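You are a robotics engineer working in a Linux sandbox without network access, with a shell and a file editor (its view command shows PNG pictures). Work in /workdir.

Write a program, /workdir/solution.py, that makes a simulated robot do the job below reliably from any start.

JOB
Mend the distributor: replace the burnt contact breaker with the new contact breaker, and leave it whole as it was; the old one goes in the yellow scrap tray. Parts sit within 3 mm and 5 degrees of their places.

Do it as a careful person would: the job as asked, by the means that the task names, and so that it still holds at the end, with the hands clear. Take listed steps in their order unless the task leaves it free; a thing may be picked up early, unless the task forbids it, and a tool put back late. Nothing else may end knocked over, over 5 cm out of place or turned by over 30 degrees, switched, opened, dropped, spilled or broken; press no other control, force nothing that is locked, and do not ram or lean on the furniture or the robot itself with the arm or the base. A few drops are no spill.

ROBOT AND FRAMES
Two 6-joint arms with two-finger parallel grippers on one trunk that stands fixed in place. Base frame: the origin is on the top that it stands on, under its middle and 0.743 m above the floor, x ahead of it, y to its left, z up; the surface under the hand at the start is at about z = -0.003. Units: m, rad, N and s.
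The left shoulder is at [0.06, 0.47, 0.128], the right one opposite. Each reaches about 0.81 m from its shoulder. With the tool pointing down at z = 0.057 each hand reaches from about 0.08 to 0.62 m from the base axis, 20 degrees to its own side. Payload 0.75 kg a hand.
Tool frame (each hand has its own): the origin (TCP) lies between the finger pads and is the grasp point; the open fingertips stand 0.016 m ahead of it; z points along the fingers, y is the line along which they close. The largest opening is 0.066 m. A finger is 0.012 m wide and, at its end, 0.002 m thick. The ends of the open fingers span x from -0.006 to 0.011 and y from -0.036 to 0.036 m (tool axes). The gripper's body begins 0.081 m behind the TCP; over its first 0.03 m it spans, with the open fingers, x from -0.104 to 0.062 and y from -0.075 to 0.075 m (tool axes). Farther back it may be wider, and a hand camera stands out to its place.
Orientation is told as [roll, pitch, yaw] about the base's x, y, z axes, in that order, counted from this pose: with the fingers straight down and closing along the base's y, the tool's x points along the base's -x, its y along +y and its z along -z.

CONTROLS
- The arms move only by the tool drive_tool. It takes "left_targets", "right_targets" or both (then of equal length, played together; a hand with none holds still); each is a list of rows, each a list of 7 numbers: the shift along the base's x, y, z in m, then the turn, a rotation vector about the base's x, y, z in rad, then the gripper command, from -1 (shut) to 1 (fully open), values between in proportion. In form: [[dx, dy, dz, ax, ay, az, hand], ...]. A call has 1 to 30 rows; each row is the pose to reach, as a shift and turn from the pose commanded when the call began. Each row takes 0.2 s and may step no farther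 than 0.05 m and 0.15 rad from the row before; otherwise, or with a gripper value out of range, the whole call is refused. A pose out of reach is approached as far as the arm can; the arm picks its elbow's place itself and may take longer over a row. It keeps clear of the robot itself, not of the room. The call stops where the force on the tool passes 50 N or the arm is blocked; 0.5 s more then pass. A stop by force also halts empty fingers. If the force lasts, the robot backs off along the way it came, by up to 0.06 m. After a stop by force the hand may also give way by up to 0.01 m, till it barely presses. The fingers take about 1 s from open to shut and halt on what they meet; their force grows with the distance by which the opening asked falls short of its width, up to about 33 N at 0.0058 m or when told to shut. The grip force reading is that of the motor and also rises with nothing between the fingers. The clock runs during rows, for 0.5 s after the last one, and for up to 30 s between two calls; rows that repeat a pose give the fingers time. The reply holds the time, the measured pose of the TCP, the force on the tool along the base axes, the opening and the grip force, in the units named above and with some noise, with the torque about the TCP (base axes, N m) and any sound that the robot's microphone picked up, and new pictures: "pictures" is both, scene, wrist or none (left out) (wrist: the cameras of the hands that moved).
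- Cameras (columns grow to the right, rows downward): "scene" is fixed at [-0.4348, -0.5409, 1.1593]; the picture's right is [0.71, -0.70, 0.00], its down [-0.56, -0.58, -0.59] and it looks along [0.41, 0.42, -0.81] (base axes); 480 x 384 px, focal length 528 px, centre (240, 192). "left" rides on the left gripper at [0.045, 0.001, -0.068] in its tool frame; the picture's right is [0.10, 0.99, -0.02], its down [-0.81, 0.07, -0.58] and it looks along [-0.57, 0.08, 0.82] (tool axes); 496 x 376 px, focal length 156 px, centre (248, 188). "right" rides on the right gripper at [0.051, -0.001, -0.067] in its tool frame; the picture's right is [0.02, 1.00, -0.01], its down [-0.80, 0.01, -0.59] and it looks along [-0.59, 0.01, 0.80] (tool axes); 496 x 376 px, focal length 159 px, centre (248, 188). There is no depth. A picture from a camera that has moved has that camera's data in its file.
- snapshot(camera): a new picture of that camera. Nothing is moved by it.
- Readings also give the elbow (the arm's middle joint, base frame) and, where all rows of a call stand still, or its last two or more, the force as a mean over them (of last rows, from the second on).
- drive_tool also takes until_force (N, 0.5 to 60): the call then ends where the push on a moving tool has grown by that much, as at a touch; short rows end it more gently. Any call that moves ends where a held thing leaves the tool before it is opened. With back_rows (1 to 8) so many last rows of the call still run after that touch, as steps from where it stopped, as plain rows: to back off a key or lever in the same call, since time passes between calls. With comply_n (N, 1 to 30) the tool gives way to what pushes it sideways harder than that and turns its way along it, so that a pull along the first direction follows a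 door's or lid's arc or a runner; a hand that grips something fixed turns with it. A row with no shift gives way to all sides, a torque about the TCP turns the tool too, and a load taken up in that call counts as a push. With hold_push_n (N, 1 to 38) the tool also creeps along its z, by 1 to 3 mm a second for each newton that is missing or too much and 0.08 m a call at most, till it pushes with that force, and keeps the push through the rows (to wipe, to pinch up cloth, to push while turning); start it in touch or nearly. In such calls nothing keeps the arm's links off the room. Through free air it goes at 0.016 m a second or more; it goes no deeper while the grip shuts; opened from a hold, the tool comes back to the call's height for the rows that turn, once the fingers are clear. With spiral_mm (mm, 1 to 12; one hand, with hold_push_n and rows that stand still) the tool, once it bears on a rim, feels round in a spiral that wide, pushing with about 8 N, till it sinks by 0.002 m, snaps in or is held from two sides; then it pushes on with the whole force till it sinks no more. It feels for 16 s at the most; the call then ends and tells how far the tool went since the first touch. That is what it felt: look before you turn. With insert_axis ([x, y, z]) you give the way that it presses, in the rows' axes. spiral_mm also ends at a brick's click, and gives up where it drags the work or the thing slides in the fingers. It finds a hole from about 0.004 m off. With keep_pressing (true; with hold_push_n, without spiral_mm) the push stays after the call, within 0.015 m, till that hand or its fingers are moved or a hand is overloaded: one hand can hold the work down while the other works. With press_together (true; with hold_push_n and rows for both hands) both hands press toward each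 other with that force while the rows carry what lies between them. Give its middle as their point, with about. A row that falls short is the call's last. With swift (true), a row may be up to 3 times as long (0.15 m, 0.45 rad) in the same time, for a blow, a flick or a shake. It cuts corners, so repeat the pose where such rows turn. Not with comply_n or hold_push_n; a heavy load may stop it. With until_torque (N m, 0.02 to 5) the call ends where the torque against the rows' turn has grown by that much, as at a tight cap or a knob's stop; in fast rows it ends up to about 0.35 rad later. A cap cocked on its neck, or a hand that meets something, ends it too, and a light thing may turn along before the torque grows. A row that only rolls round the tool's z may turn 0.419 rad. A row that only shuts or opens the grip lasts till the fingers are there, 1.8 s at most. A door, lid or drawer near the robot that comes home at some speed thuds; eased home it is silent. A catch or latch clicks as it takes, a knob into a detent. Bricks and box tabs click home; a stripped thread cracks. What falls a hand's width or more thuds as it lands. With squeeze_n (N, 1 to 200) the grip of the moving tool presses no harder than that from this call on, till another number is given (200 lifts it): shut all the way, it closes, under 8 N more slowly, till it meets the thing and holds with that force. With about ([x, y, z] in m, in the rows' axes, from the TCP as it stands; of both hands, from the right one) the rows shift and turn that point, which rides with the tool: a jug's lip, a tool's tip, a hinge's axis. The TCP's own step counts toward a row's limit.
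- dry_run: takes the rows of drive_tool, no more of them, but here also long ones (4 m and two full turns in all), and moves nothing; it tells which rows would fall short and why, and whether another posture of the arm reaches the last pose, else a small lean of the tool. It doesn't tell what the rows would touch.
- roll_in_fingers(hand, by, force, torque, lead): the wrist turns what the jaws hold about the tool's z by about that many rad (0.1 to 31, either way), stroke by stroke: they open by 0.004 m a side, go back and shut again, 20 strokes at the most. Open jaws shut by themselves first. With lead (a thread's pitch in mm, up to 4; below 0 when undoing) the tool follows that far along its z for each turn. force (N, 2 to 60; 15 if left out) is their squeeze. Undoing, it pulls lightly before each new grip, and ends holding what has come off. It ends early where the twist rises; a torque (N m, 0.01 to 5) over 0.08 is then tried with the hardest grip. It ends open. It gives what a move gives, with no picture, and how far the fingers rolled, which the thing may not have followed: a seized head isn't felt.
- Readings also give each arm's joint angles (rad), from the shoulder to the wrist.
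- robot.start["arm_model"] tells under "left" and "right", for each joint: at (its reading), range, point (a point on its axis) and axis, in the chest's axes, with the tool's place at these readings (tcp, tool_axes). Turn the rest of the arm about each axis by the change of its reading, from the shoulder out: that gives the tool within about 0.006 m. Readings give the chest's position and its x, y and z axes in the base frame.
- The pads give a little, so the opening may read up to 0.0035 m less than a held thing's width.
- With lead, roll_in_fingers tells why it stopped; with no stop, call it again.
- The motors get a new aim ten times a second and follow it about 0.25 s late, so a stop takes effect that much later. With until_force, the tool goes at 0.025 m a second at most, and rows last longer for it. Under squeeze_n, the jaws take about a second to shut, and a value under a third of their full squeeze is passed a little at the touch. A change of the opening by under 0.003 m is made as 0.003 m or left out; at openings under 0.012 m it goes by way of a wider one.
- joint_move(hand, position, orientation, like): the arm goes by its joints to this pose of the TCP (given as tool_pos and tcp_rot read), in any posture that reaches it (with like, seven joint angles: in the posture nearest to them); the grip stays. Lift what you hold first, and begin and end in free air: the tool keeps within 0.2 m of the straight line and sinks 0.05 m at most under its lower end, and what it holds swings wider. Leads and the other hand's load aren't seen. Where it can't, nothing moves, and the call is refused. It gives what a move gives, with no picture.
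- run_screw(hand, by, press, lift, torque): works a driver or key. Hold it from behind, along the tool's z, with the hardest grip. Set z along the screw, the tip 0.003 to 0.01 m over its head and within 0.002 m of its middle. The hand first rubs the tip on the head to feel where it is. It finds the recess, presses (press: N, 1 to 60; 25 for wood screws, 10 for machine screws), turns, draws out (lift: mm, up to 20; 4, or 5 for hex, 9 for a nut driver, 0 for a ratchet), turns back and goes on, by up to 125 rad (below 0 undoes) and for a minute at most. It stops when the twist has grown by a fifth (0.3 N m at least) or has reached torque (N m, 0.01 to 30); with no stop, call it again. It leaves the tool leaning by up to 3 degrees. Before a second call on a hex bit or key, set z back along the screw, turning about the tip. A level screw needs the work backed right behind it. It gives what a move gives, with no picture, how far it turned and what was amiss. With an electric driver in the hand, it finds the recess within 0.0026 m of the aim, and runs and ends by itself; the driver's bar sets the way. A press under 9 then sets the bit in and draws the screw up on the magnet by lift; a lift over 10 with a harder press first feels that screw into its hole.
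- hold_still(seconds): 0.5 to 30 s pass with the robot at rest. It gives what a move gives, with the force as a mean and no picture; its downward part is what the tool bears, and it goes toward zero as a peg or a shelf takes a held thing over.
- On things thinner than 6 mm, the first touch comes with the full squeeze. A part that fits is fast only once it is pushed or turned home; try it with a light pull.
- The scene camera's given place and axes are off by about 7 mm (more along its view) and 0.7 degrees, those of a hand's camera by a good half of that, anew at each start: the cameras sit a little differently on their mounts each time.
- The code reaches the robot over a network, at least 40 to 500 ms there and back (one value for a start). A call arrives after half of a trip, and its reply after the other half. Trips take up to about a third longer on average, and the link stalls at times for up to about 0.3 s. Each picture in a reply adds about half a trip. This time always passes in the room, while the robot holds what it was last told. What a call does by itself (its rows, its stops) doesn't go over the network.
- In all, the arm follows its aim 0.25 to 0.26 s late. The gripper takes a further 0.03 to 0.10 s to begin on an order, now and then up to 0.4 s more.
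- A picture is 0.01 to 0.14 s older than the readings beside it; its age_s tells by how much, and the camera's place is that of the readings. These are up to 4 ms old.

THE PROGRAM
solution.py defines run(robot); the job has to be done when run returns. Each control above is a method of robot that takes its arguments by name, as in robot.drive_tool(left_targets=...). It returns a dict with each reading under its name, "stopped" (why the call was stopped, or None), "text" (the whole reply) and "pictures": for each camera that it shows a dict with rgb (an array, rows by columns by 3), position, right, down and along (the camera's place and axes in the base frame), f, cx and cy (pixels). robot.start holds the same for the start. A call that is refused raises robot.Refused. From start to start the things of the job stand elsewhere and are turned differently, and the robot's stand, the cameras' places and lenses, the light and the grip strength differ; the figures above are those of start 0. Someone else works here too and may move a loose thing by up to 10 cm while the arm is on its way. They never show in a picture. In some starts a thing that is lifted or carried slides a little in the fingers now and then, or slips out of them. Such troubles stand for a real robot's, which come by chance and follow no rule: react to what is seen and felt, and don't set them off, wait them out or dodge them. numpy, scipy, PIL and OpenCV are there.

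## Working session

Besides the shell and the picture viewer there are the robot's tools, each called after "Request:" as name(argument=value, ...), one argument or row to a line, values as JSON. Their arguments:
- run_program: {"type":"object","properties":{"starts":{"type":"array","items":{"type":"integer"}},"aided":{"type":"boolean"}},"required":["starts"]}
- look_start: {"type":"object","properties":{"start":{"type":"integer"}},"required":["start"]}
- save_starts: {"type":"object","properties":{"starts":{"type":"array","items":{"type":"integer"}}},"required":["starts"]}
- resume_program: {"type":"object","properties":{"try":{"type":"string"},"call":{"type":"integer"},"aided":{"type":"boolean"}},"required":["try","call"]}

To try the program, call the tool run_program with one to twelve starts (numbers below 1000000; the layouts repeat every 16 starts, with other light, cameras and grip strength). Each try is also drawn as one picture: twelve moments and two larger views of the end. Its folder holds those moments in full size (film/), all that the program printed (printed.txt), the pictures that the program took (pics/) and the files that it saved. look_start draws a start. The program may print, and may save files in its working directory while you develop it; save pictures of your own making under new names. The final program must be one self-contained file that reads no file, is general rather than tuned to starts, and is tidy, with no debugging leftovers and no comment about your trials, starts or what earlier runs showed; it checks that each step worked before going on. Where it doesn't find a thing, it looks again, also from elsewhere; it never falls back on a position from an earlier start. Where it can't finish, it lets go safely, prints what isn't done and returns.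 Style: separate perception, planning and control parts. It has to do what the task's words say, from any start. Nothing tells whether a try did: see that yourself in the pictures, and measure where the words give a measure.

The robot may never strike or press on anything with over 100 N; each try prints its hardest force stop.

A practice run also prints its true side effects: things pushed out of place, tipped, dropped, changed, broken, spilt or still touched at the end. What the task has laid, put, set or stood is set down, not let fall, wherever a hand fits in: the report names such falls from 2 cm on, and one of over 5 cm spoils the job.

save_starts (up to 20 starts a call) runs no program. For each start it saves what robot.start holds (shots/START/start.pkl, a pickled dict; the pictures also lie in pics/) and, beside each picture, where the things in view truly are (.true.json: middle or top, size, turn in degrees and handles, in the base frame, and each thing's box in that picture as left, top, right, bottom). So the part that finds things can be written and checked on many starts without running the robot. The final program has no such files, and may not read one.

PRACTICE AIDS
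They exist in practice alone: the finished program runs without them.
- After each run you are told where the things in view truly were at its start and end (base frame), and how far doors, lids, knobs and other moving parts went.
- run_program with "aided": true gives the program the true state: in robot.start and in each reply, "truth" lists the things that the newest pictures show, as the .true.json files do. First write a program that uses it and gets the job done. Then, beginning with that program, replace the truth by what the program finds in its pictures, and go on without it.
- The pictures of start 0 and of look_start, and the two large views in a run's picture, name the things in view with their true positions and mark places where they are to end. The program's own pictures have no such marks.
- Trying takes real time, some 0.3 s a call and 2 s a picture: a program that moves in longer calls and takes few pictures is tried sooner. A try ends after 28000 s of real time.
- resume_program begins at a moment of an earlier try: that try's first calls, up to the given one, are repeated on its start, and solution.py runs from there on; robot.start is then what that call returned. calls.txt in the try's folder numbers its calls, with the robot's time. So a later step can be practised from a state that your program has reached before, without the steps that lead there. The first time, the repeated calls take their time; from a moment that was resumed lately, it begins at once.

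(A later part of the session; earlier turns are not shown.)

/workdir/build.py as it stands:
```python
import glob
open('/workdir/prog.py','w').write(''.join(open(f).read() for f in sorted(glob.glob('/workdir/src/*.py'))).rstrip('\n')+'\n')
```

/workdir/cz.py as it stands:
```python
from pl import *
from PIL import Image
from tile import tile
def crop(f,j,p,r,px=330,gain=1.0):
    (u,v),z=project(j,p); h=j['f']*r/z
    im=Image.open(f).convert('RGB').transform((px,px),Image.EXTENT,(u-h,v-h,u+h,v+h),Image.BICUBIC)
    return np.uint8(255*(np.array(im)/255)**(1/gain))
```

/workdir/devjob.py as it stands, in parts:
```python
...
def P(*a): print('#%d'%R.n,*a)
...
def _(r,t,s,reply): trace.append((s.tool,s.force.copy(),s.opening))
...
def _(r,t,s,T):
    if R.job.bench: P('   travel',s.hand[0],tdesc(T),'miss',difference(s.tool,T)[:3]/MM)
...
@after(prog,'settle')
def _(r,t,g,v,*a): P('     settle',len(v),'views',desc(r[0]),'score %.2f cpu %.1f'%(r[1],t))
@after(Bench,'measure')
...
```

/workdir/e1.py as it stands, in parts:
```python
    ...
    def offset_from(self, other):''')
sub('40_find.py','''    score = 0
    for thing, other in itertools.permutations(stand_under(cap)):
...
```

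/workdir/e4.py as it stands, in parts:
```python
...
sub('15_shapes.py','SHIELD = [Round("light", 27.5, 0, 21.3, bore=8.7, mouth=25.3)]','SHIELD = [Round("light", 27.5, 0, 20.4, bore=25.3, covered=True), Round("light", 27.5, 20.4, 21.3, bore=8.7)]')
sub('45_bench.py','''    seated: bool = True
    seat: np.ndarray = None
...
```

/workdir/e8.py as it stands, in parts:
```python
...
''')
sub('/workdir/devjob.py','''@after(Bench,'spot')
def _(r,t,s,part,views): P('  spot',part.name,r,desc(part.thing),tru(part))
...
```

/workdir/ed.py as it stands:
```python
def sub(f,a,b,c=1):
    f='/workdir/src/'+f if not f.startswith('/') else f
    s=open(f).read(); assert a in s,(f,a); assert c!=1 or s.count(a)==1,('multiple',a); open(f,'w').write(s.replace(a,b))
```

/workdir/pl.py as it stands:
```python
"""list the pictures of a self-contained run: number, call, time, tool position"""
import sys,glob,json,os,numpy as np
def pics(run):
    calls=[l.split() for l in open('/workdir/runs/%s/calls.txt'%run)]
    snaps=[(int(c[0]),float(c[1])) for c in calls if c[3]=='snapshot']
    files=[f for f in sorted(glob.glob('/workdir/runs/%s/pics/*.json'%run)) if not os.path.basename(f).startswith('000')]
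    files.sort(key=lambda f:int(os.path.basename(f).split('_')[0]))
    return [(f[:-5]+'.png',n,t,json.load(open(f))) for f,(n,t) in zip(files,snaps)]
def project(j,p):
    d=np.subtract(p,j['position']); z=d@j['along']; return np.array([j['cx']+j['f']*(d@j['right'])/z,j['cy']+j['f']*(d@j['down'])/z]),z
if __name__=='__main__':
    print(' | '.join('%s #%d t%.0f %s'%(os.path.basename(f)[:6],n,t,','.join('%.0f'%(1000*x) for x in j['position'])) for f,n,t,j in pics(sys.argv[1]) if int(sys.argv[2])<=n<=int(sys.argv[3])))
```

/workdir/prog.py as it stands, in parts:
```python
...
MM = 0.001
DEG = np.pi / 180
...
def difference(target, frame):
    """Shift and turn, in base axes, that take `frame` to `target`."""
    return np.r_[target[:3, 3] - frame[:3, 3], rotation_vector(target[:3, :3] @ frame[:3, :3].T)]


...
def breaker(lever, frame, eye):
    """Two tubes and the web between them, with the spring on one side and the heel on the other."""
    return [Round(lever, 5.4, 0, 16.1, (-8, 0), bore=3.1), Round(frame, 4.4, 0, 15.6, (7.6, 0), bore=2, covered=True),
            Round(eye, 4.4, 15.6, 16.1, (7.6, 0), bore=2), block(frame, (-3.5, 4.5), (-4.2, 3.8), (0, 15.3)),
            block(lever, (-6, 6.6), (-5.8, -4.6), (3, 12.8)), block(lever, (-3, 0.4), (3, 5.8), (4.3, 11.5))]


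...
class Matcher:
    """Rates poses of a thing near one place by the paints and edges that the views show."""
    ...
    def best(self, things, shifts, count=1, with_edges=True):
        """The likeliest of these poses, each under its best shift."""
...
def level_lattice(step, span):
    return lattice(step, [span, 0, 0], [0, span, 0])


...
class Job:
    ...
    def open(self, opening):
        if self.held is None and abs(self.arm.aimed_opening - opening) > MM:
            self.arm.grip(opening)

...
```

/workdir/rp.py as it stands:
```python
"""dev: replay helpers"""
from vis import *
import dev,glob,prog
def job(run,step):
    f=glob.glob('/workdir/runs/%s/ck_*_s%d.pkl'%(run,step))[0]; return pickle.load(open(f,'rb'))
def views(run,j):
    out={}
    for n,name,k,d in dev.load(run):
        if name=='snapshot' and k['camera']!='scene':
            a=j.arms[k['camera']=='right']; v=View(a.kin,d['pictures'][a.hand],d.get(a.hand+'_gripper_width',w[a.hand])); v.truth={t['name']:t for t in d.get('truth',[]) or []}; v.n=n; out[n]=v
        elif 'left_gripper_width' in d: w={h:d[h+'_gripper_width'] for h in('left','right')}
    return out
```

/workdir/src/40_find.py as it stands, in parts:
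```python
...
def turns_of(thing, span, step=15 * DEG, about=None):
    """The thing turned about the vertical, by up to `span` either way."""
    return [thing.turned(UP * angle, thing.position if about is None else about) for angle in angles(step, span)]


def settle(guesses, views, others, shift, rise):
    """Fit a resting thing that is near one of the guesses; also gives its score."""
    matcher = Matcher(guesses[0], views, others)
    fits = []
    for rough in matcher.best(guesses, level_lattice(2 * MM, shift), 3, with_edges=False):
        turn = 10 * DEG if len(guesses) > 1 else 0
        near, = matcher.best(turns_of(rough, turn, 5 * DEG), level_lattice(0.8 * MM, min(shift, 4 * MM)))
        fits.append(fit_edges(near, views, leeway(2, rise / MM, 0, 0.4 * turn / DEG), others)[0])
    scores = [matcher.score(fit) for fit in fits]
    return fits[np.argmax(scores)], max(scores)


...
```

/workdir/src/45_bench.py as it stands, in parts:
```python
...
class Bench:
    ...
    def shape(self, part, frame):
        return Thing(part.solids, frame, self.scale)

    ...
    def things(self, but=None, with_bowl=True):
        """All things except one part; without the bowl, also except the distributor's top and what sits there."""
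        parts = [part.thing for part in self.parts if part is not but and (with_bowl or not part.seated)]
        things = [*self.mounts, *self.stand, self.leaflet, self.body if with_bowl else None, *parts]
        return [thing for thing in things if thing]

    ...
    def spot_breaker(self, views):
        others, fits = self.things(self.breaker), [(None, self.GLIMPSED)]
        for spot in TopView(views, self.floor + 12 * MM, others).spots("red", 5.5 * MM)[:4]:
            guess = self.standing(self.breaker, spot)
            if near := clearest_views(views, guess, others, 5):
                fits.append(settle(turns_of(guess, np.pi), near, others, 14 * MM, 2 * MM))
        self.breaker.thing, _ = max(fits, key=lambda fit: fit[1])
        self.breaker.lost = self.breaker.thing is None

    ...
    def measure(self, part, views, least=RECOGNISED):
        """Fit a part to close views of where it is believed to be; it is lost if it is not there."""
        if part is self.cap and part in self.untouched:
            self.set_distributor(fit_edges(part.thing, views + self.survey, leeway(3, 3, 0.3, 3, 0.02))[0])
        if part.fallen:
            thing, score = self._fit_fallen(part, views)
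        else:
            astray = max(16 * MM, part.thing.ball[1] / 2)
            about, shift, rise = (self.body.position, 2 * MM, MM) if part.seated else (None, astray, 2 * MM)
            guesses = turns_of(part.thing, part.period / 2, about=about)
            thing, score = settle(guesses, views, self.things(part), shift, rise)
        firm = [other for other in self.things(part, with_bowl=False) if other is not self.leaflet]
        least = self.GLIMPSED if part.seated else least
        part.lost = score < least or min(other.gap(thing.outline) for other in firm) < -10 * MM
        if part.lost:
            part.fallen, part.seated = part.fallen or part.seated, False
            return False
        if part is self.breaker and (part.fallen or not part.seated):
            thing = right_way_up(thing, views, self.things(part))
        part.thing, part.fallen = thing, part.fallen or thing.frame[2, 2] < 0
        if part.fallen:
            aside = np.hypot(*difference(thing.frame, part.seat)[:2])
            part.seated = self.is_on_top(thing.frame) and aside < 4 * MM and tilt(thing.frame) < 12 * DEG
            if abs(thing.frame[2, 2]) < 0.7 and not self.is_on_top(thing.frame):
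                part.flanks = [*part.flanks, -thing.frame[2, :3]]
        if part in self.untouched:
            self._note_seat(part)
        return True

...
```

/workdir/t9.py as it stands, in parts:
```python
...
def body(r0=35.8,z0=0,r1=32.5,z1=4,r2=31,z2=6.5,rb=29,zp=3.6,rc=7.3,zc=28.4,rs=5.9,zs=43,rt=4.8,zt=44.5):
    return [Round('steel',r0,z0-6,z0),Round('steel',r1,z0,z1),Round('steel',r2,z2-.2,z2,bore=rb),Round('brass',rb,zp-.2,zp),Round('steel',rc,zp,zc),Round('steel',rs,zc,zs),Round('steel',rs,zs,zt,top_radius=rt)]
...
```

```bash
cd /workdir && python - <<'E'
from ed import sub
sub('40_find.py','''def settle(guesses, views, others, shift, rise):
    """Fit a resting thing that is near one of the guesses; also gives its score."""
    matcher = Matcher(guesses[0], views, others)
    fits = []
    for rough in matcher.best(guesses, level_lattice(2 * MM, shift), 3, with_edges=False):
        turn = 10 * DEG if len(guesses) > 1 else 0
''','''def settle(guess, period, views, others, shift, rise, about=None):
    """Fit a thing that rests near a guess, turned any way about the vertical; also gives its score."""
    matcher, turn = Matcher(guess, views, others), 10 * DEG if period else 0
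    all_round, fits = turns_of(guess, period / 2, about=about), []
    for rough in [guess, *matcher.best(all_round, level_lattice(2 * MM, shift), 3, with_edges=False)]:
''')
sub('45_bench.py','settle(turns_of(guess, np.pi), near, others, 14 * MM, 2 * MM)','settle(guess, self.breaker.period, near, others, 14 * MM, 2 * MM)')
sub('45_bench.py','''            guesses = turns_of(part.thing, part.period / 2, about=about)
            thing, score = settle(guesses, views, self.things(part), shift, rise)
''','''            thing, score = settle(part.thing, part.period, views, self.things(part), shift, rise, about)
''')
sub('/workdir/devjob.py',"def _(r,t,g,v,*a): P('     settle'","def _(r,t,g,p,v,*a): P('     settle'")
E
python build.py; cat > t85.py <<'E'
from rp import *
import re,sys
# seated fits of the new and the burnt breaker with the present code
for run in sys.argv[1:]:
    j=job(run,5); V=views(run,j); b=j.bench
    for l in open('runs/%s/out.txt'%run):
        m=re.match(r'#(\d+)\s+sits_right new breaker',l)
        if m:
            n=int(m.group(1)); vs=[V[k] for k in sorted(V) if k<=n][-3:]
            p=b.breaker; p.thing=b.shape(p,p.seat); p.seated=True; p.fallen=False
            th,s=settle(p.thing,p.period,vs,b.things(p),2*MM,MM,b.body.position)
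            d=difference(th.frame,p.seat); print(run,n,'score %.2f'%s,d[:3]/MM,d[3:]/DEG)
E
python t85.py 044_start236 044_start233 044_start244 044_start246
```

```text
044_start236 573 score 2.12 [-0.18  1.18 -0.43] [ 0.00 -0.00  0.13]
044_start236 676 score 2.12 [-0.33 -0.46 -0.65] [-0.00 -0.00 -0.12]
044_start233 535 score 1.89 [ 0.21 -0.51 -1.66] [-0.00  0.00  1.85]
044_start244 547 score 1.94 [-0.42  0.19  0.29] [-0.00 -0.00 -0.52]
044_start246 668 score 1.89 [-0.24  0.18 -0.25] [ 0.00 -0.00 -0.15]
```

```bash
cd /workdir && python unused.py; awk 'length>120' prog.py | wc -l; grep -n "open(\|pickle\|truth\|import " prog.py | grep -v "self.open\|def open"; cp prog.py prog_v6.py; cp prog.py solution.py; cat src/00_head.py | head -60; (timeout 500 python fake.py 36 2>&1 | tail -5)
```

```text
unused ['_', 'run']
edges {'eye'}
undefined {'failure', 'setback'}
0
9:import collections
10:import contextlib
11:import dataclasses
12:import enum
13:import functools
14:import itertools
16:import cv2
17:import numpy as np
18:from scipy import ndimage
19:from scipy.linalg import block_diag
20:from scipy.spatial import ConvexHull
21:from scipy.spatial.transform import Rotation
"""Replace the contact breaker of an ignition distributor.

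The arms first calibrate themselves from their own pictures.  Cap, rotor arm and dust
shield are then taken off and parked, the burnt breaker is laid in the scrap tray, the
new one is set on its pins, and shield, rotor and cap go back on.

Parts of this file: geometry, robot model, perception, planning, control, job.
"""
import collections
import contextlib
import dataclasses
import enum
import functools
import itertools

import cv2
import numpy as np
from scipy import ndimage
from scipy.linalg import block_diag
from scipy.spatial import ConvexHull
from scipy.spatial.transform import Rotation

MM = 0.001
DEG = np.pi / 180
UP = np.array([0.0, 0.0, 1.0])


class StepFailed(Exception):
    """A step of the job did not work out."""


class Setback(StepFailed):
    """Something went amiss that another attempt may put right."""


class CutShort(Setback):
    """A move ended before its last row was reached."""


# ======================================================================================
# Geometry: poses are 4 x 4 matrices
# ======================================================================================

def rotation(vector):
    return Rotation.from_rotvec(vector).as_matrix()


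def rotation_vector(matrix):
    return Rotation.from_matrix(matrix).as_rotvec()


def rot_y(angle):
    c, s = np.cos(angle), np.sin(angle)
    return np.array([[c, 0, s], [0, 1, 0], [-s, 0, c]])


def rot_z(angle):
    c, s = np.cos(angle), np.sin(angle)
    return np.array([[c, -s, 0], [s, c, 0], [0, 0, 1]])

36 36s fast 11.3 m in 120, slow 1.42 cap[l w54 l0 r-7 h0]>1(162,282 l0 r14 h0) rot[l w22 l0 r-7 h0]>1(166,173 l0 r5 h0) dus[l w55 l0 r-7 h0]>1(51,267 l0 r12 h0) bur[r w25 l0 r87 h8]>0(35,-203 l0 r5 h0) new[l w25 l30 r77 h0]>1(88,175 l30 r52 h0) new[l w25 l0 r96 h0]>0(98,24 l0 r-84 h16) dus[l w55 l0 r12 h0]>0(111,20 l0 r-7 h0) rot[l w22 l0 r5 h0]>0(111,20 l0 r-7 h0) cap[l w54 l0 r14 h0]>0(111,20 l0 r-7 h8) 
```

Request:
run_program(
  starts=[212,213,214,215,216,217,218,219,220,221,222,223],
)

```text
start 212: the program ran to its end; ended at 1560 s after 859 calls; force stops 0; side effects: none; picture: runs/045_start212/film.png
truly, at the start (base frame, m): distributor cap middle [0.114, 0.022, 0.147], turned -92.0 degrees; yellow scrap tray top [0.036, -0.207, 0.004], turned -77.0 degrees; distributor leaflet middle [0.304, 0.024, 0.135], turned -99.0 degrees; scrap tray middle [0.036, -0.207, 0.012], turned -77.0 degrees; mainshaft leaflet middle [0.55, 0.011, 0.135], turned 88.0 degrees
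truly, at the end (base frame, m): distributor cap middle [0.114, 0.022, 0.147], turned -91.0 degrees; burnt contact breaker middle [0.038, -0.204, 0.013], turned 1.0 degrees; yellow scrap tray top [0.039, -0.205, 0.004], turned -77.0 degrees; scrap tray middle [0.039, -0.205, 0.012], turned -77.0 degrees; distributor leaflet middle [0.304, 0.024, 0.135], turned -99.0 degrees
The distributor is mended.

start 213: the program ran to its end; ended at 1130 s after 769 calls; force stops 0; side effects: none; picture: runs/045_start213/film.png
truly, at the start (base frame, m): contact breaker middle [0.208, -0.047, 0.008], turned 27.0 degrees; distributor cap middle [0.135, 0.011, 0.144], turned -86.0 degrees; yellow scrap tray top [0.193, -0.262, 0.003], turned -93.0 degrees; distributor leaflet middle [0.345, -0.002, 0.128], turned -88.0 degrees; scrap tray middle [0.193, -0.262, 0.012], turned -93.0 degrees
truly, at the end (base frame, m): distributor cap middle [0.135, 0.011, 0.144], turned -86.0 degrees; burnt contact breaker middle [0.194, -0.262, 0.013], turned -30.0 degrees; yellow scrap tray top [0.193, -0.262, 0.003], turned -93.0 degrees; scrap tray middle [0.193, -0.262, 0.012], turned -93.0 degrees
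The distributor is mended.

start 214: the program ran to its end; ended at 1677 s after 955 calls; force stops 0; side effects: none; picture: runs/045_start214/film.png
truly, at the start (base frame, m): contact breaker middle [0.045, 0.059, 0.007], turned 3.0 degrees; distributor cap middle [0.143, 0.056, 0.14], turned -90.0 degrees; yellow scrap tray top [0.139, -0.22, 0.002], turned -91.0 degrees; distributor leaflet middle [0.336, 0.087, 0.122], turned -95.0 degrees; scrap tray middle [0.139, -0.22, 0.01], turned -91.0 degrees; mainshaft leaflet middle [0.606, 0.055, 0.122], turned 91.0 degrees
truly, at the end (base frame, m): distributor cap middle [0.143, 0.056, 0.14], turned -90.0 degrees; burnt contact breaker middle [0.137, -0.22, 0.011], turned -31.0 degrees; yellow scrap tray top [0.139, -0.22, 0.002], turned -91.0 degrees; scrap tray middle [0.139, -0.22, 0.01], turned -91.0 degrees; distributor leaflet middle [0.336, 0.087, 0.122], turned -95.0 degrees
new breaker: the grip has given way; trying again
The distributor is mended.

start 215: the program ran to its end; ended at 2047 s after 1180 calls; force stops 0; side effects: none; picture: runs/045_start215/film.png
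truly, at the start (base frame, m): contact breaker middle [0.171, 0.11, 0.003], turned -116.0 degrees; distributor cap middle [0.096, 0.056, 0.13], turned -90.0 degrees; yellow scrap tray top [0.131, -0.111, -0.001], turned -3.0 degrees; distributor leaflet middle [0.314, -0.004, 0.126], turned -91.0 degrees; mainshaft leaflet middle [0.532, 0.053, 0.126], turned 90.0 degrees
truly, at the end (base frame, m): distributor cap middle [0.096, 0.056, 0.13], turned -91.0 degrees; burnt contact breaker middle [0.13, -0.109, 0.008], turned -179.0 degrees; yellow scrap tray top [0.131, -0.111, -0.001], turned -3.0 degrees; scrap tray middle [0.131, -0.111, 0.007], turned -3.0 degrees
new breaker: the cap has been moved; trying again
new breaker: the grip has given way; trying again
cap: the grip has given way; trying again
The distributor is mended.

start 216: the program ran to its end; ended at 1141 s after 736 calls; force stops 0; side effects: none; picture: runs/045_start216/film.png
truly, at the start (base frame, m): contact breaker middle [0.192, -0.02, 0.0], turned 101.0 degrees; distributor cap middle [0.13, 0.079, 0.128], turned -90.0 degrees; yellow scrap tray top [0.162, -0.17, -0.005], turned -97.0 degrees; distributor leaflet middle [0.354, 0.081, 0.122], turned -90.0 degrees; mainshaft leaflet middle [0.573, 0.06, 0.122], turned 90.0 degrees
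truly, at the end (base frame, m): distributor cap middle [0.13, 0.079, 0.128], turned -89.0 degrees; burnt contact breaker middle [0.163, -0.169, 0.004], turned -31.0 degrees; yellow scrap tray top [0.163, -0.17, -0.005], turned -97.0 degrees; scrap tray middle [0.163, -0.17, 0.003], turned -97.0 degrees; distributor leaflet middle [0.354, 0.081, 0.122], turned -90.0 degrees
The distributor is mended.

start 217: the program ran to its end; ended at 1382 s after 848 calls; force stops 0; side effects: none; picture: runs/045_start217/film.png
truly, at the start (base frame, m): contact breaker middle [0.185, 0.156, 0.004], turned -152.0 degrees; distributor cap middle [0.112, 0.074, 0.125], turned -95.0 degrees; yellow scrap tray top [0.06, -0.13, -0.001], turned 177.0 degrees
truly, at the end (base frame, m): distributor cap middle [0.112, 0.074, 0.125], turned -95.0 degrees; burnt contact breaker middle [0.06, -0.13, 0.008], turned -2.0 degrees; yellow scrap tray top [0.06, -0.13, -0.001], turned 177.0 degrees; scrap tray middle [0.06, -0.13, 0.008], turned 177.0 degrees
dust shield: the dust shield is not where it should be; trying again
The distributor is mended.

start 218: the program ran to its end; ended at 1283 s after 834 calls; force stops 0; side effects: none; picture: runs/045_start218/film.png
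truly, at the start (base frame, m): contact breaker middle [0.134, -0.15, 0.005], turned 138.0 degrees; distributor cap middle [0.116, 0.023, 0.126], turned -92.0 degrees; yellow scrap tray top [0.134, -0.244, 0.0], turned -94.0 degrees; distributor leaflet middle [0.318, -0.11, 0.119], turned -99.0 degrees; scrap tray middle [0.134, -0.244, 0.009], turned -94.0 degrees
truly, at the end (base frame, m): distributor cap middle [0.116, 0.023, 0.126], turned -92.0 degrees; burnt contact breaker middle [0.135, -0.243, 0.009], turned -31.0 degrees; yellow scrap tray top [0.134, -0.244, 0.0], turned -93.0 degrees; scrap tray middle [0.134, -0.244, 0.009], turned -93.0 degrees; distributor leaflet middle [0.318, -0.11, 0.119], turned -99.0 degrees
dust shield: the dust shield is not where it should be; trying again
The distributor is mended.

start 219: the program ran to its end; ended at 1208 s after 726 calls; force stops 0; side effects: none; picture: runs/045_start219/film.png
truly, at the start (base frame, m): contact breaker middle [0.086, -0.093, -0.001], turned 46.0 degrees; distributor cap middle [0.121, 0.077, 0.124], turned -88.0 degrees; yellow scrap tray top [0.162, -0.193, -0.006], turned -92.0 degrees; distributor leaflet middle [0.326, -0.011, 0.129], turned -83.0 degrees; scrap tray middle [0.162, -0.193, 0.003], turned -92.0 degrees; mainshaft leaflet middle [0.557, 0.091, 0.129], turned 92.0 degrees
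truly, at the end (base frame, m): distributor cap middle [0.121, 0.077, 0.124], turned -87.0 degrees; burnt contact breaker middle [0.159, -0.193, 0.003], turned -30.0 degrees; yellow scrap tray top [0.162, -0.193, -0.006], turned -92.0 degrees; scrap tray middle [0.162, -0.193, 0.003], turned -92.0 degrees
The distributor is mended.

start 220: the program ran to its end; ended at 1414 s after 885 calls; force stops 0; side effects: none; picture: runs/045_start220/film.png
truly, at the start (base frame, m): contact breaker middle [0.142, 0.019, 0.0], turned -73.0 degrees; distributor cap middle [0.083, 0.066, 0.122], turned -87.0 degrees; yellow scrap tray top [0.077, -0.185, -0.005], turned -117.0 degrees; distributor leaflet middle [0.273, 0.213, 0.116], turned -85.0 degrees; mainshaft leaflet middle [0.529, 0.103, 0.116], turned 75.0 degrees; scrap tray middle [0.077, -0.185, 0.004], turned -117.0 degrees
truly, at the end (base frame, m): distributor cap middle [0.083, 0.066, 0.122], turned -87.0 degrees; burnt contact breaker middle [0.078, -0.185, 0.004], turned 0.0 degrees; yellow scrap tray top [0.077, -0.183, -0.005], turned -117.0 degrees; distributor leaflet middle [0.273, 0.213, 0.116], turned -85.0 degrees; scrap tray middle [0.077, -0.183, 0.004], turned -117.0 degrees
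new breaker: the new breaker is not where it should be; trying again
The distributor is mended.

start 221: the program ran to its end; ended at 1175 s after 729 calls; force stops 0; side effects: none; picture: runs/045_start221/film.png
truly, at the start (base frame, m): contact breaker middle [0.076, -0.092, 0.001], turned -20.0 degrees; distributor cap middle [0.143, 0.07, 0.122], turned -95.0 degrees; yellow scrap tray top [0.087, -0.174, -0.004], turned 10.0 degrees; distributor leaflet middle [0.369, 0.167, 0.119], turned -93.0 degrees; scrap tray middle [0.087, -0.174, 0.004], turned 10.0 degrees; mainshaft leaflet middle [0.578, 0.032, 0.119], turned 85.0 degrees
truly, at the end (base frame, m): distributor cap middle [0.143, 0.07, 0.122], turned -95.0 degrees; burnt contact breaker middle [0.087, -0.173, 0.005], turned 0.0 degrees; yellow scrap tray top [0.087, -0.173, -0.004], turned 10.0 degrees; distributor leaflet middle [0.369, 0.167, 0.119], turned -93.0 degrees; scrap tray middle [0.087, -0.173, 0.004], turned 10.0 degrees
The distributor is mended.

start 222: the program ran to its end; ended at 1203 s after 800 calls; force stops 0; side effects: none; picture: runs/045_start222/film.png
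truly, at the start (base frame, m): contact breaker middle [0.07, -0.075, 0.004], turned 112.0 degrees; distributor cap middle [0.123, 0.04, 0.125], turned -91.0 degrees; yellow scrap tray top [0.154, -0.236, -0.001], turned -102.0 degrees; scrap tray middle [0.154, -0.236, 0.007], turned -102.0 degrees; distributor leaflet middle [0.306, 0.073, 0.123], turned -97.0 degrees; mainshaft leaflet middle [0.559, 0.031, 0.123], turned 89.0 degrees
truly, at the end (base frame, m): distributor cap middle [0.123, 0.04, 0.125], turned -91.0 degrees; burnt contact breaker middle [0.155, -0.233, 0.008], turned -29.0 degrees; yellow scrap tray top [0.154, -0.236, -0.001], turned -102.0 degrees; scrap tray middle [0.154, -0.236, 0.007], turned -102.0 degrees; distributor leaflet middle [0.306, 0.073, 0.123], turned -97.0 degrees
The distributor is mended.

start 223: the program ran to its end; ended at 1142 s after 730 calls; force stops 0; side effects: none; picture: runs/045_start223/film.png
truly, at the start (base frame, m): contact breaker middle [0.091, 0.214, 0.007], turned 105.0 degrees; distributor cap middle [0.1, 0.064, 0.129], turned -85.0 degrees; yellow scrap tray top [0.076, -0.168, 0.002], turned -174.0 degrees
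truly, at the end (base frame, m): distributor cap middle [0.1, 0.064, 0.129], turned -84.0 degrees; burnt contact breaker middle [0.077, -0.166, 0.011], turned 0.0 degrees; yellow scrap tray top [0.076, -0.167, 0.002], turned -174.0 degrees; scrap tray middle [0.076, -0.167, 0.011], turned -174.0 degrees; distributor leaflet middle [0.323, 0.048, 0.131], turned -85.0 degrees
The distributor is mended.
```

```bash
cd /workdir; cat sheet.py bsheet.py off.py; ls runs/045_start212 runs/045_start212/pics | head -30
```

```text
"""before/after views of the distributor's insides, from a self-contained run's own pictures"""
from cz import *
import cv2
CAPS={8:(.13,.079,.128),9:(.112,.074,.125),10:(.116,.023,.126),11:(.121,.077,.124),12:(.083,.066,.122),13:(.143,.07,.122),14:(.123,.04,.125),15:(.1,.064,.129),0:(.114,.064,.123),1:(.148,.026,.132),2:(.137,.081,.132),3:(.12,-.028,.134)}
for k in range(4,8): CAPS[k]=[t['centre'] for t in json.load(open('/workdir/shots/%d/pics/000_scene.true.json'%k))['things'] if t['name']=='distributor cap'][0]
def groups(run):
    c=np.array(CAPS[int(run.split('start')[1])%16]); G=[]; last=None
    for x in pics(run):
        p=np.array(x[3]['position'])
        if x[1]<=64 or np.hypot(*(p-c)[:2])>.18 or not .17<p[2]<.30: last=None; continue
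        if last is not None and x[1]-last[1]<=9 and np.linalg.norm(p-last[3]['position'])>.04: G[-1].append(x)
        else: G.append([x])
        last=x
    return c,[g[:3] for g in G if 3<=len(g)<=5]
def top(x,c,z,px):
    f,n,t,j=x; g=np.linspace(.052,-.052,px); P=np.stack(np.broadcast_arrays(c[0]+g[:,None],c[1]+g[None],z),-1)
    d=P-j['position']; w=d@j['along']; u=j['cx']+j['f']*(d@j['right'])/w; v=j['cy']+j['f']*(d@j['down'])/w
    return cv2.remap(np.array(Image.open(f).convert('RGB')),np.float32(u),np.float32(v),cv2.INTER_CUBIC)
if __name__=='__main__':
    I=[];L=[];N=10;px=150
    for s in sys.argv[2:]:
        c,G=groups('%s_start%s'%(sys.argv[1],s)); G=G if len(G)<=N else G[:4]+G[4-N:]
        for g in G:
            x=min(g,key=lambda x:np.hypot(*(np.array(x[3]['position'])-c)[:2])); I.append(top(x,c,c[2]-.015,px)); L.append('%s #%d'%(s,x[1]))
        I+=[np.zeros((px,px,3),np.uint8)]*(N-len(G)); L+=['']*(N-len(G))
    tile(I,cols=N,labels=L)
"""the new breaker in its seat: the three views after fitting, for self-contained runs"""
from sheet import *
def redness(im):
    im=im.astype(float)+8; h=im.shape[0]; y,x=np.indices(im.shape[:2])/h-.5
    return ((np.log(im[...,0]/im[...,1])>.7)&(np.hypot(x,y)<.3)).mean()
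def inner(x,c,px):
    f,n,t,j=x; return crop(f,j,[c[0]-.012,c[1],c[2]-.028],.032,px,1.2)
I=[];L=[]
for s in sys.argv[2:]:
    s,_,n=s.partition(':')
    c,G=groups('%s_start%s'%(sys.argv[1],s))
    g=min(G,key=lambda g:abs(g[1][1]-int(n)))
    for x in g: I.append(inner(x,c,250)); L.append('%s #%d'%(s,x[1]))
tile(I,cols=6,labels=L)
"""dev: rebuild calibration, bench and views of a self-contained run from its pictures"""
from vis import *
import pl,sys,os
from PIL import Image
def offline(run):
    f='surv/%s.pkl'%run
    P=pl.pics(run)
    def view(kins,x):
        fn,n,t,j=x; hand='left' if 'left' in fn else 'right'
        v=View(kins[hand],{**j,'rgb':np.array(Image.open(fn).convert('RGB'))},FULL_OPENING); v.n=n; return v
    if not os.path.exists(f):
        start=pickle.load(open('shots/%s/start.pkl'%run.split('start')[1],'rb'))
        kins={h:Kinematics(start,h) for h in('left','right')}
        c=Calibrator(kins.values())
        for x in P:
            if x[1]<=64: c.add(view(kins,x))
        c.solve(); pickle.dump((kins,Bench(c.views,c.cloud)),open(f,'wb'))
    kins,b=pickle.load(open(f,'rb'))
    return b,{x[1]:view(kins,x) for x in P if x[1]>64}
if __name__=='__main__':
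    for s in sys.argv[2:]:
        b,V=offline('%s_start%s'%(sys.argv[1],s)); print(s,desc(b.breaker.thing),len(V),flush=True)
runs/045_start212:
calls.txt
film
film.png
pics
printed.txt
solution.py

runs/045_start212/pics:
000_left.json
000_left.png
000_right.json
000_right.png
000_scene.json
000_scene.png
005_right.json
005_right.png
008_right.json
008_right.png
010_right.json
010_right.png
013_right.json
013_right.png
015_right.json
015_right.png
018_right.json
018_right.png
021_right.json
021_right.png
023_right.json
```

```bash
cd /workdir && python sheet.py 045 212 213 214 215 216 217 && cp view/a.png view/s1.png && python sheet.py 045 218 219 220 221 222 223 && cp view/a.png view/s2.png
```

```text
(no output)
```

View /workdir/view/s1.png

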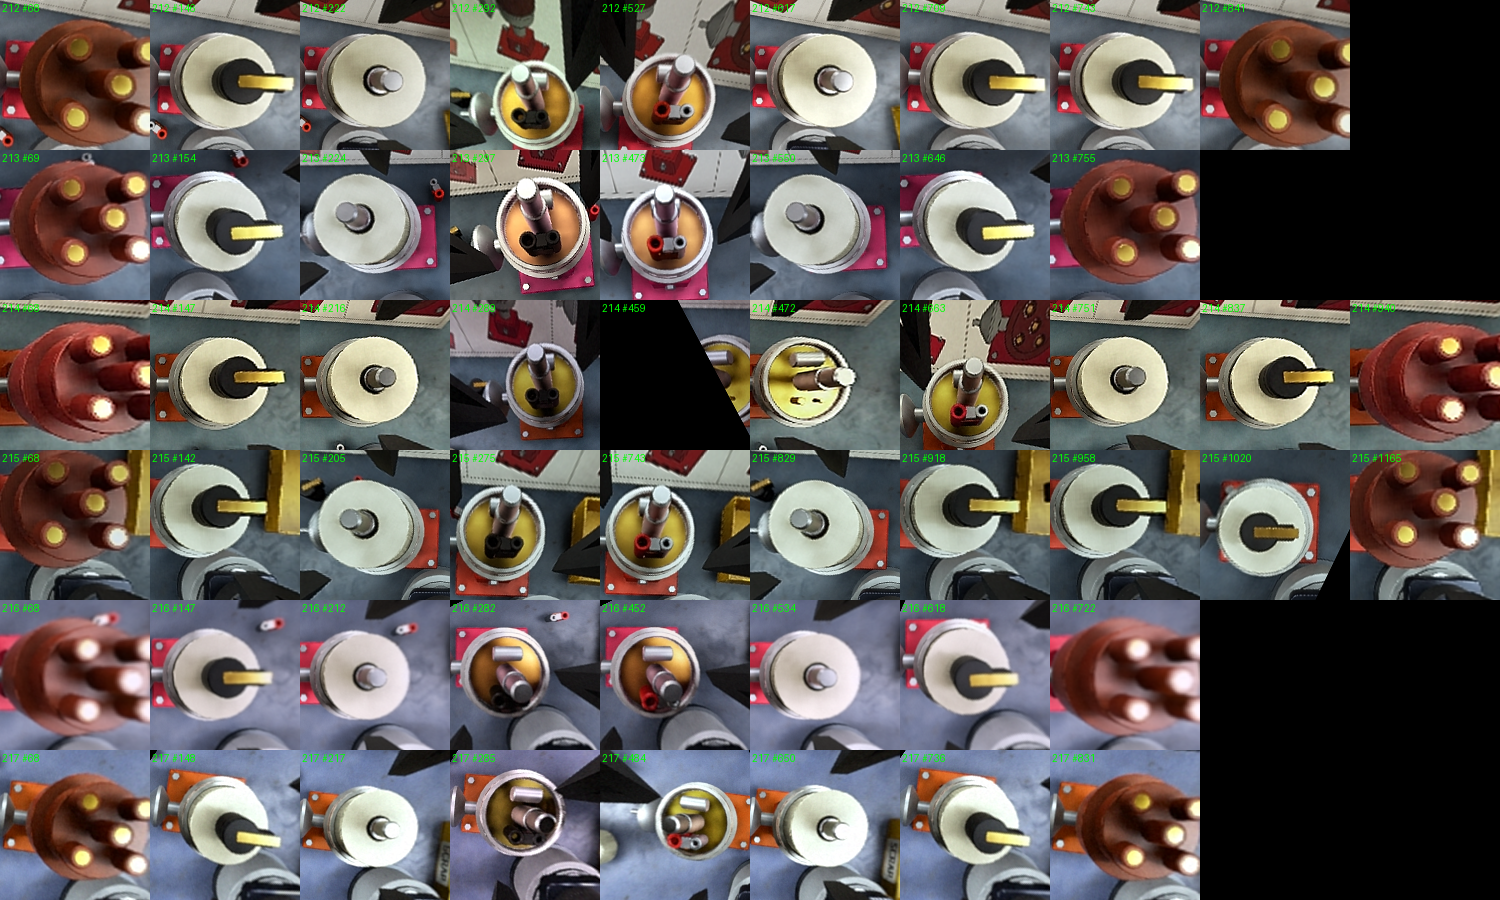

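View /workdir/view/s2.png

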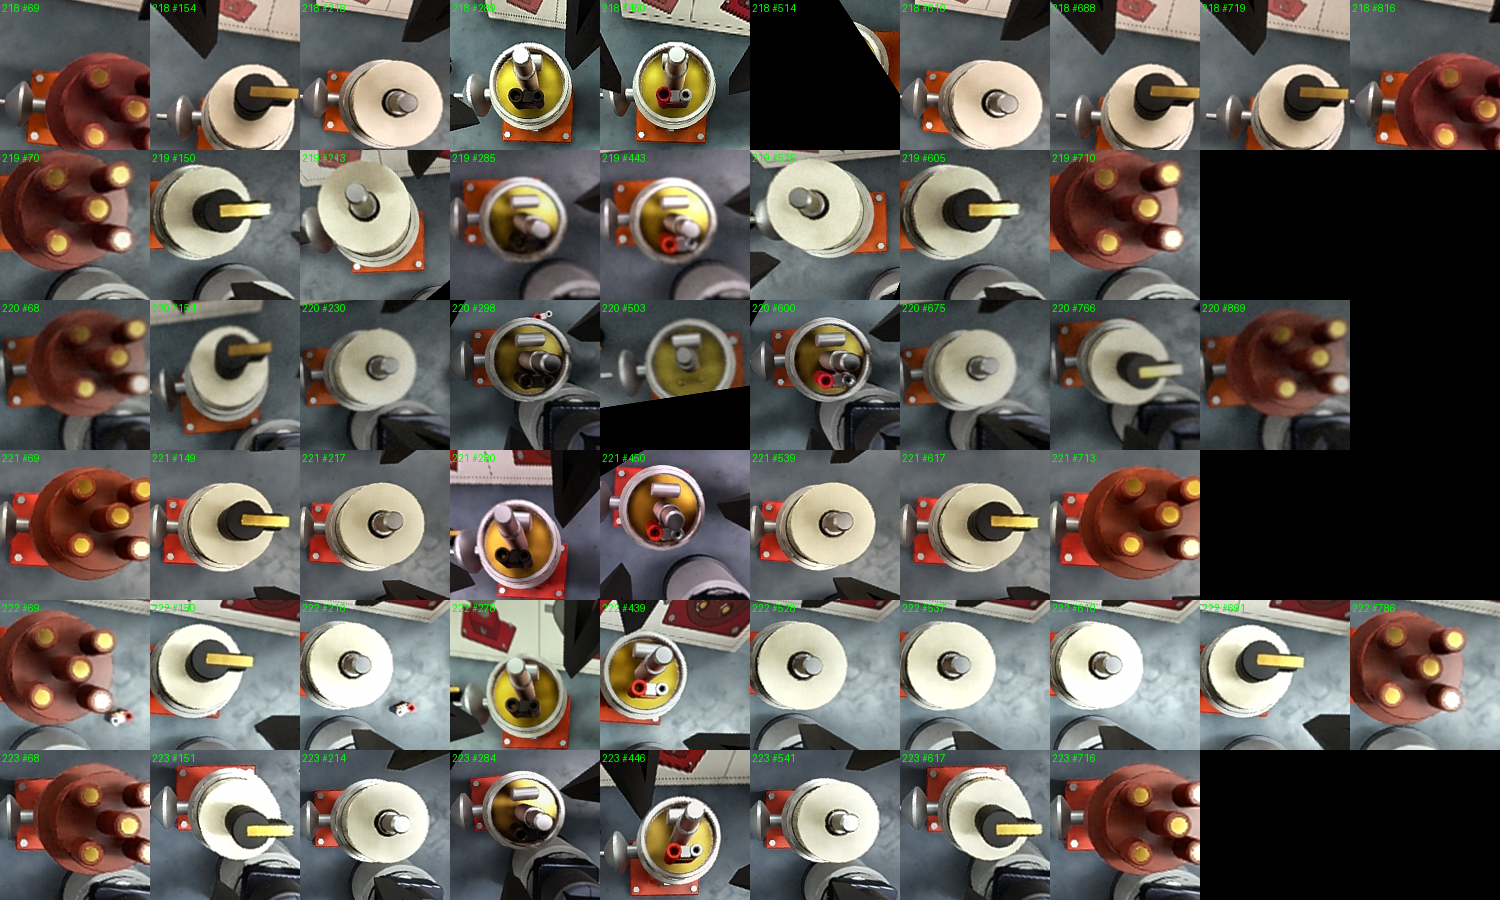

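```bash
cd /workdir && python bsheet.py 045 212:527 213:473 214:663 215:743 216:452 217:483 218:463 219:443 220:600 221:450 222:439 223:446
```

```text
(no output)
```

View /workdir/view/a.png

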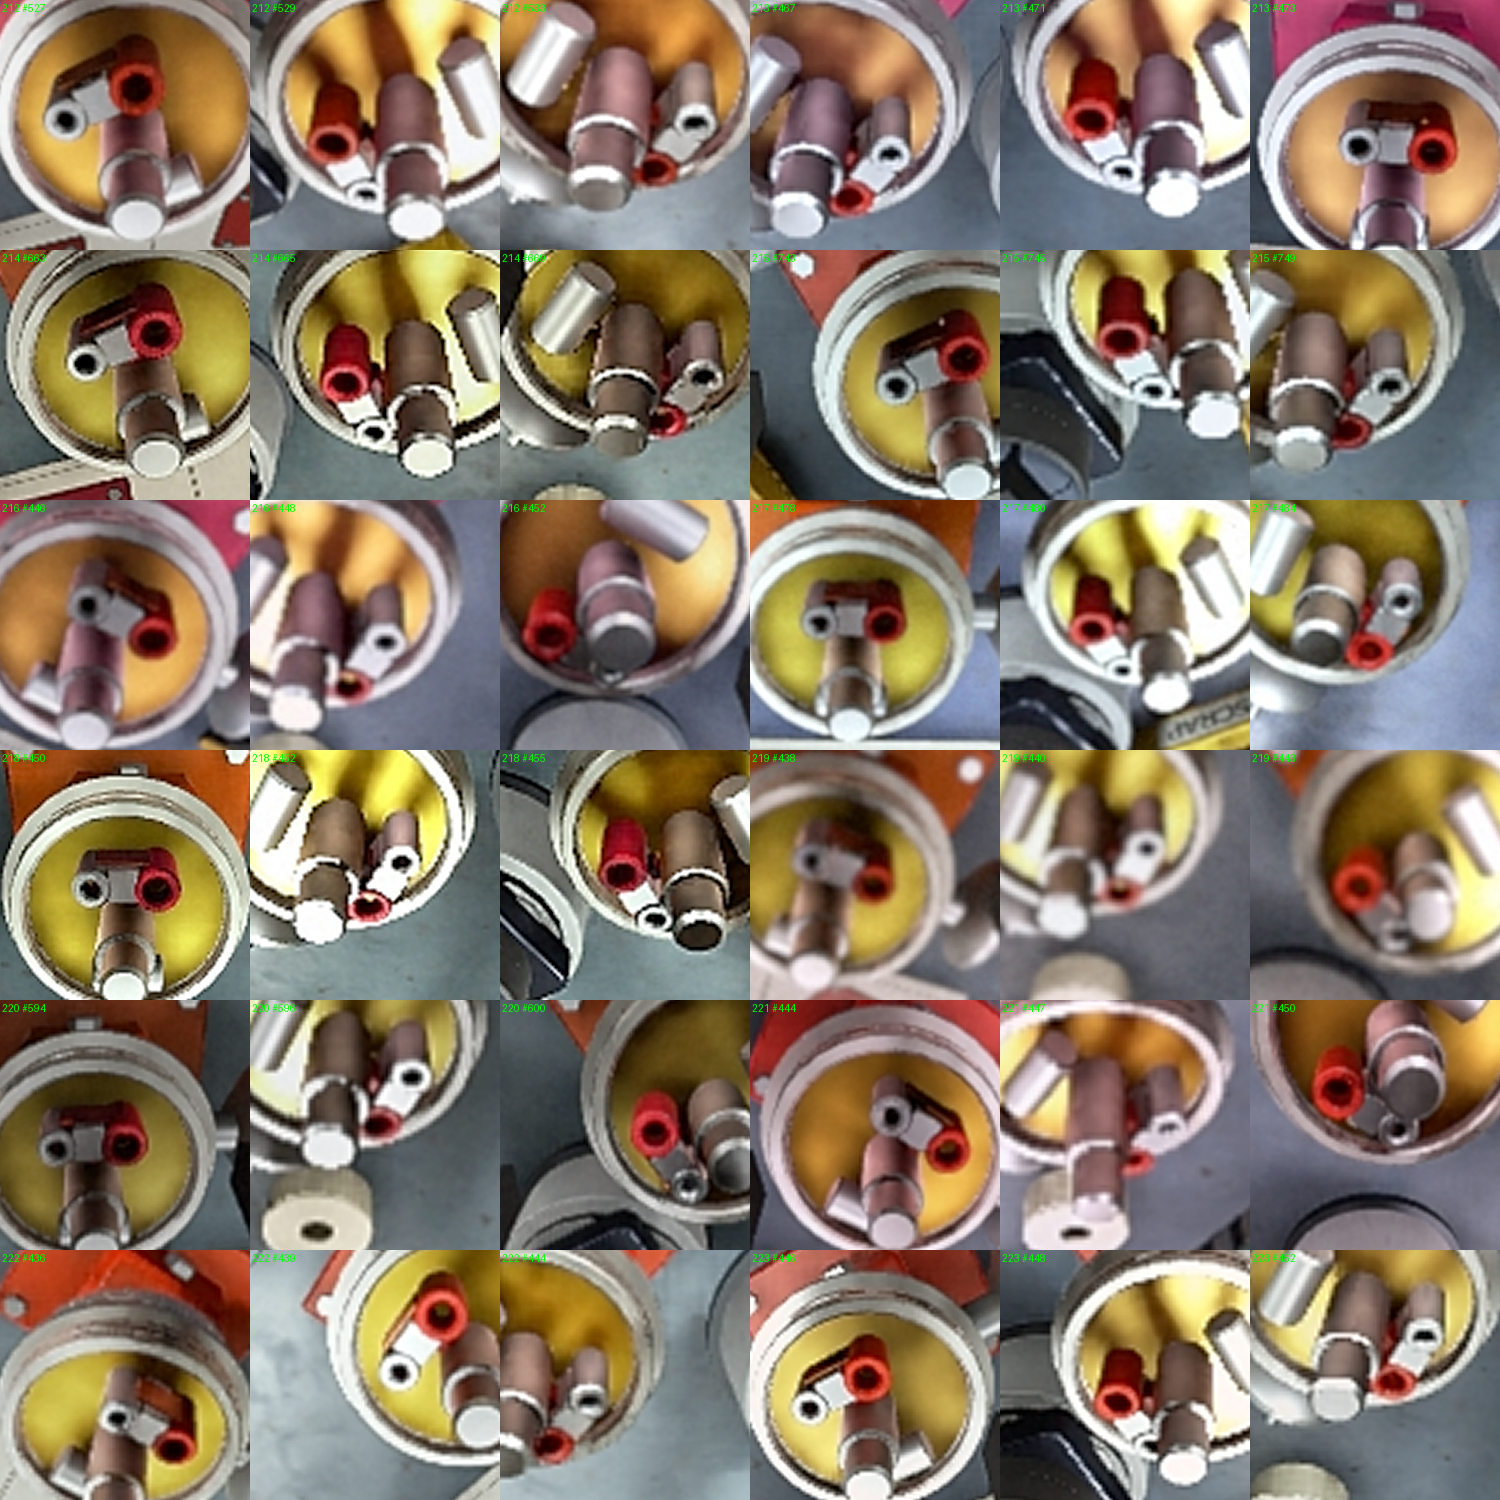

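```bash
cd /workdir; head -5 runs/045_start215/calls.txt | cut -c1-250; for s in 212 213 214 215 216 217 218 219 220 221 222 223; do echo "$s: $(grep -ci 'snap\b' runs/045_start$s/calls.txt) $(grep -i 'thud\|heard\|stopped' runs/045_start$s/calls.txt | cut -c1-150 | head -5)"; done; cmp runs/045_start215/solution.py solution.py && echo same
```

```text
1 2.0 s drive_tool
2 4.0 s drive_tool
3 6.5 s drive_tool
4 6.6 s snapshot
5 10.0 s drive_tool
212: 0 
213: 0 
214: 0 
215: 0 
216: 0 
217: 0 
218: 0 
219: 0 
220: 0 
221: 0 
222: 0 
223: 0 
same
```

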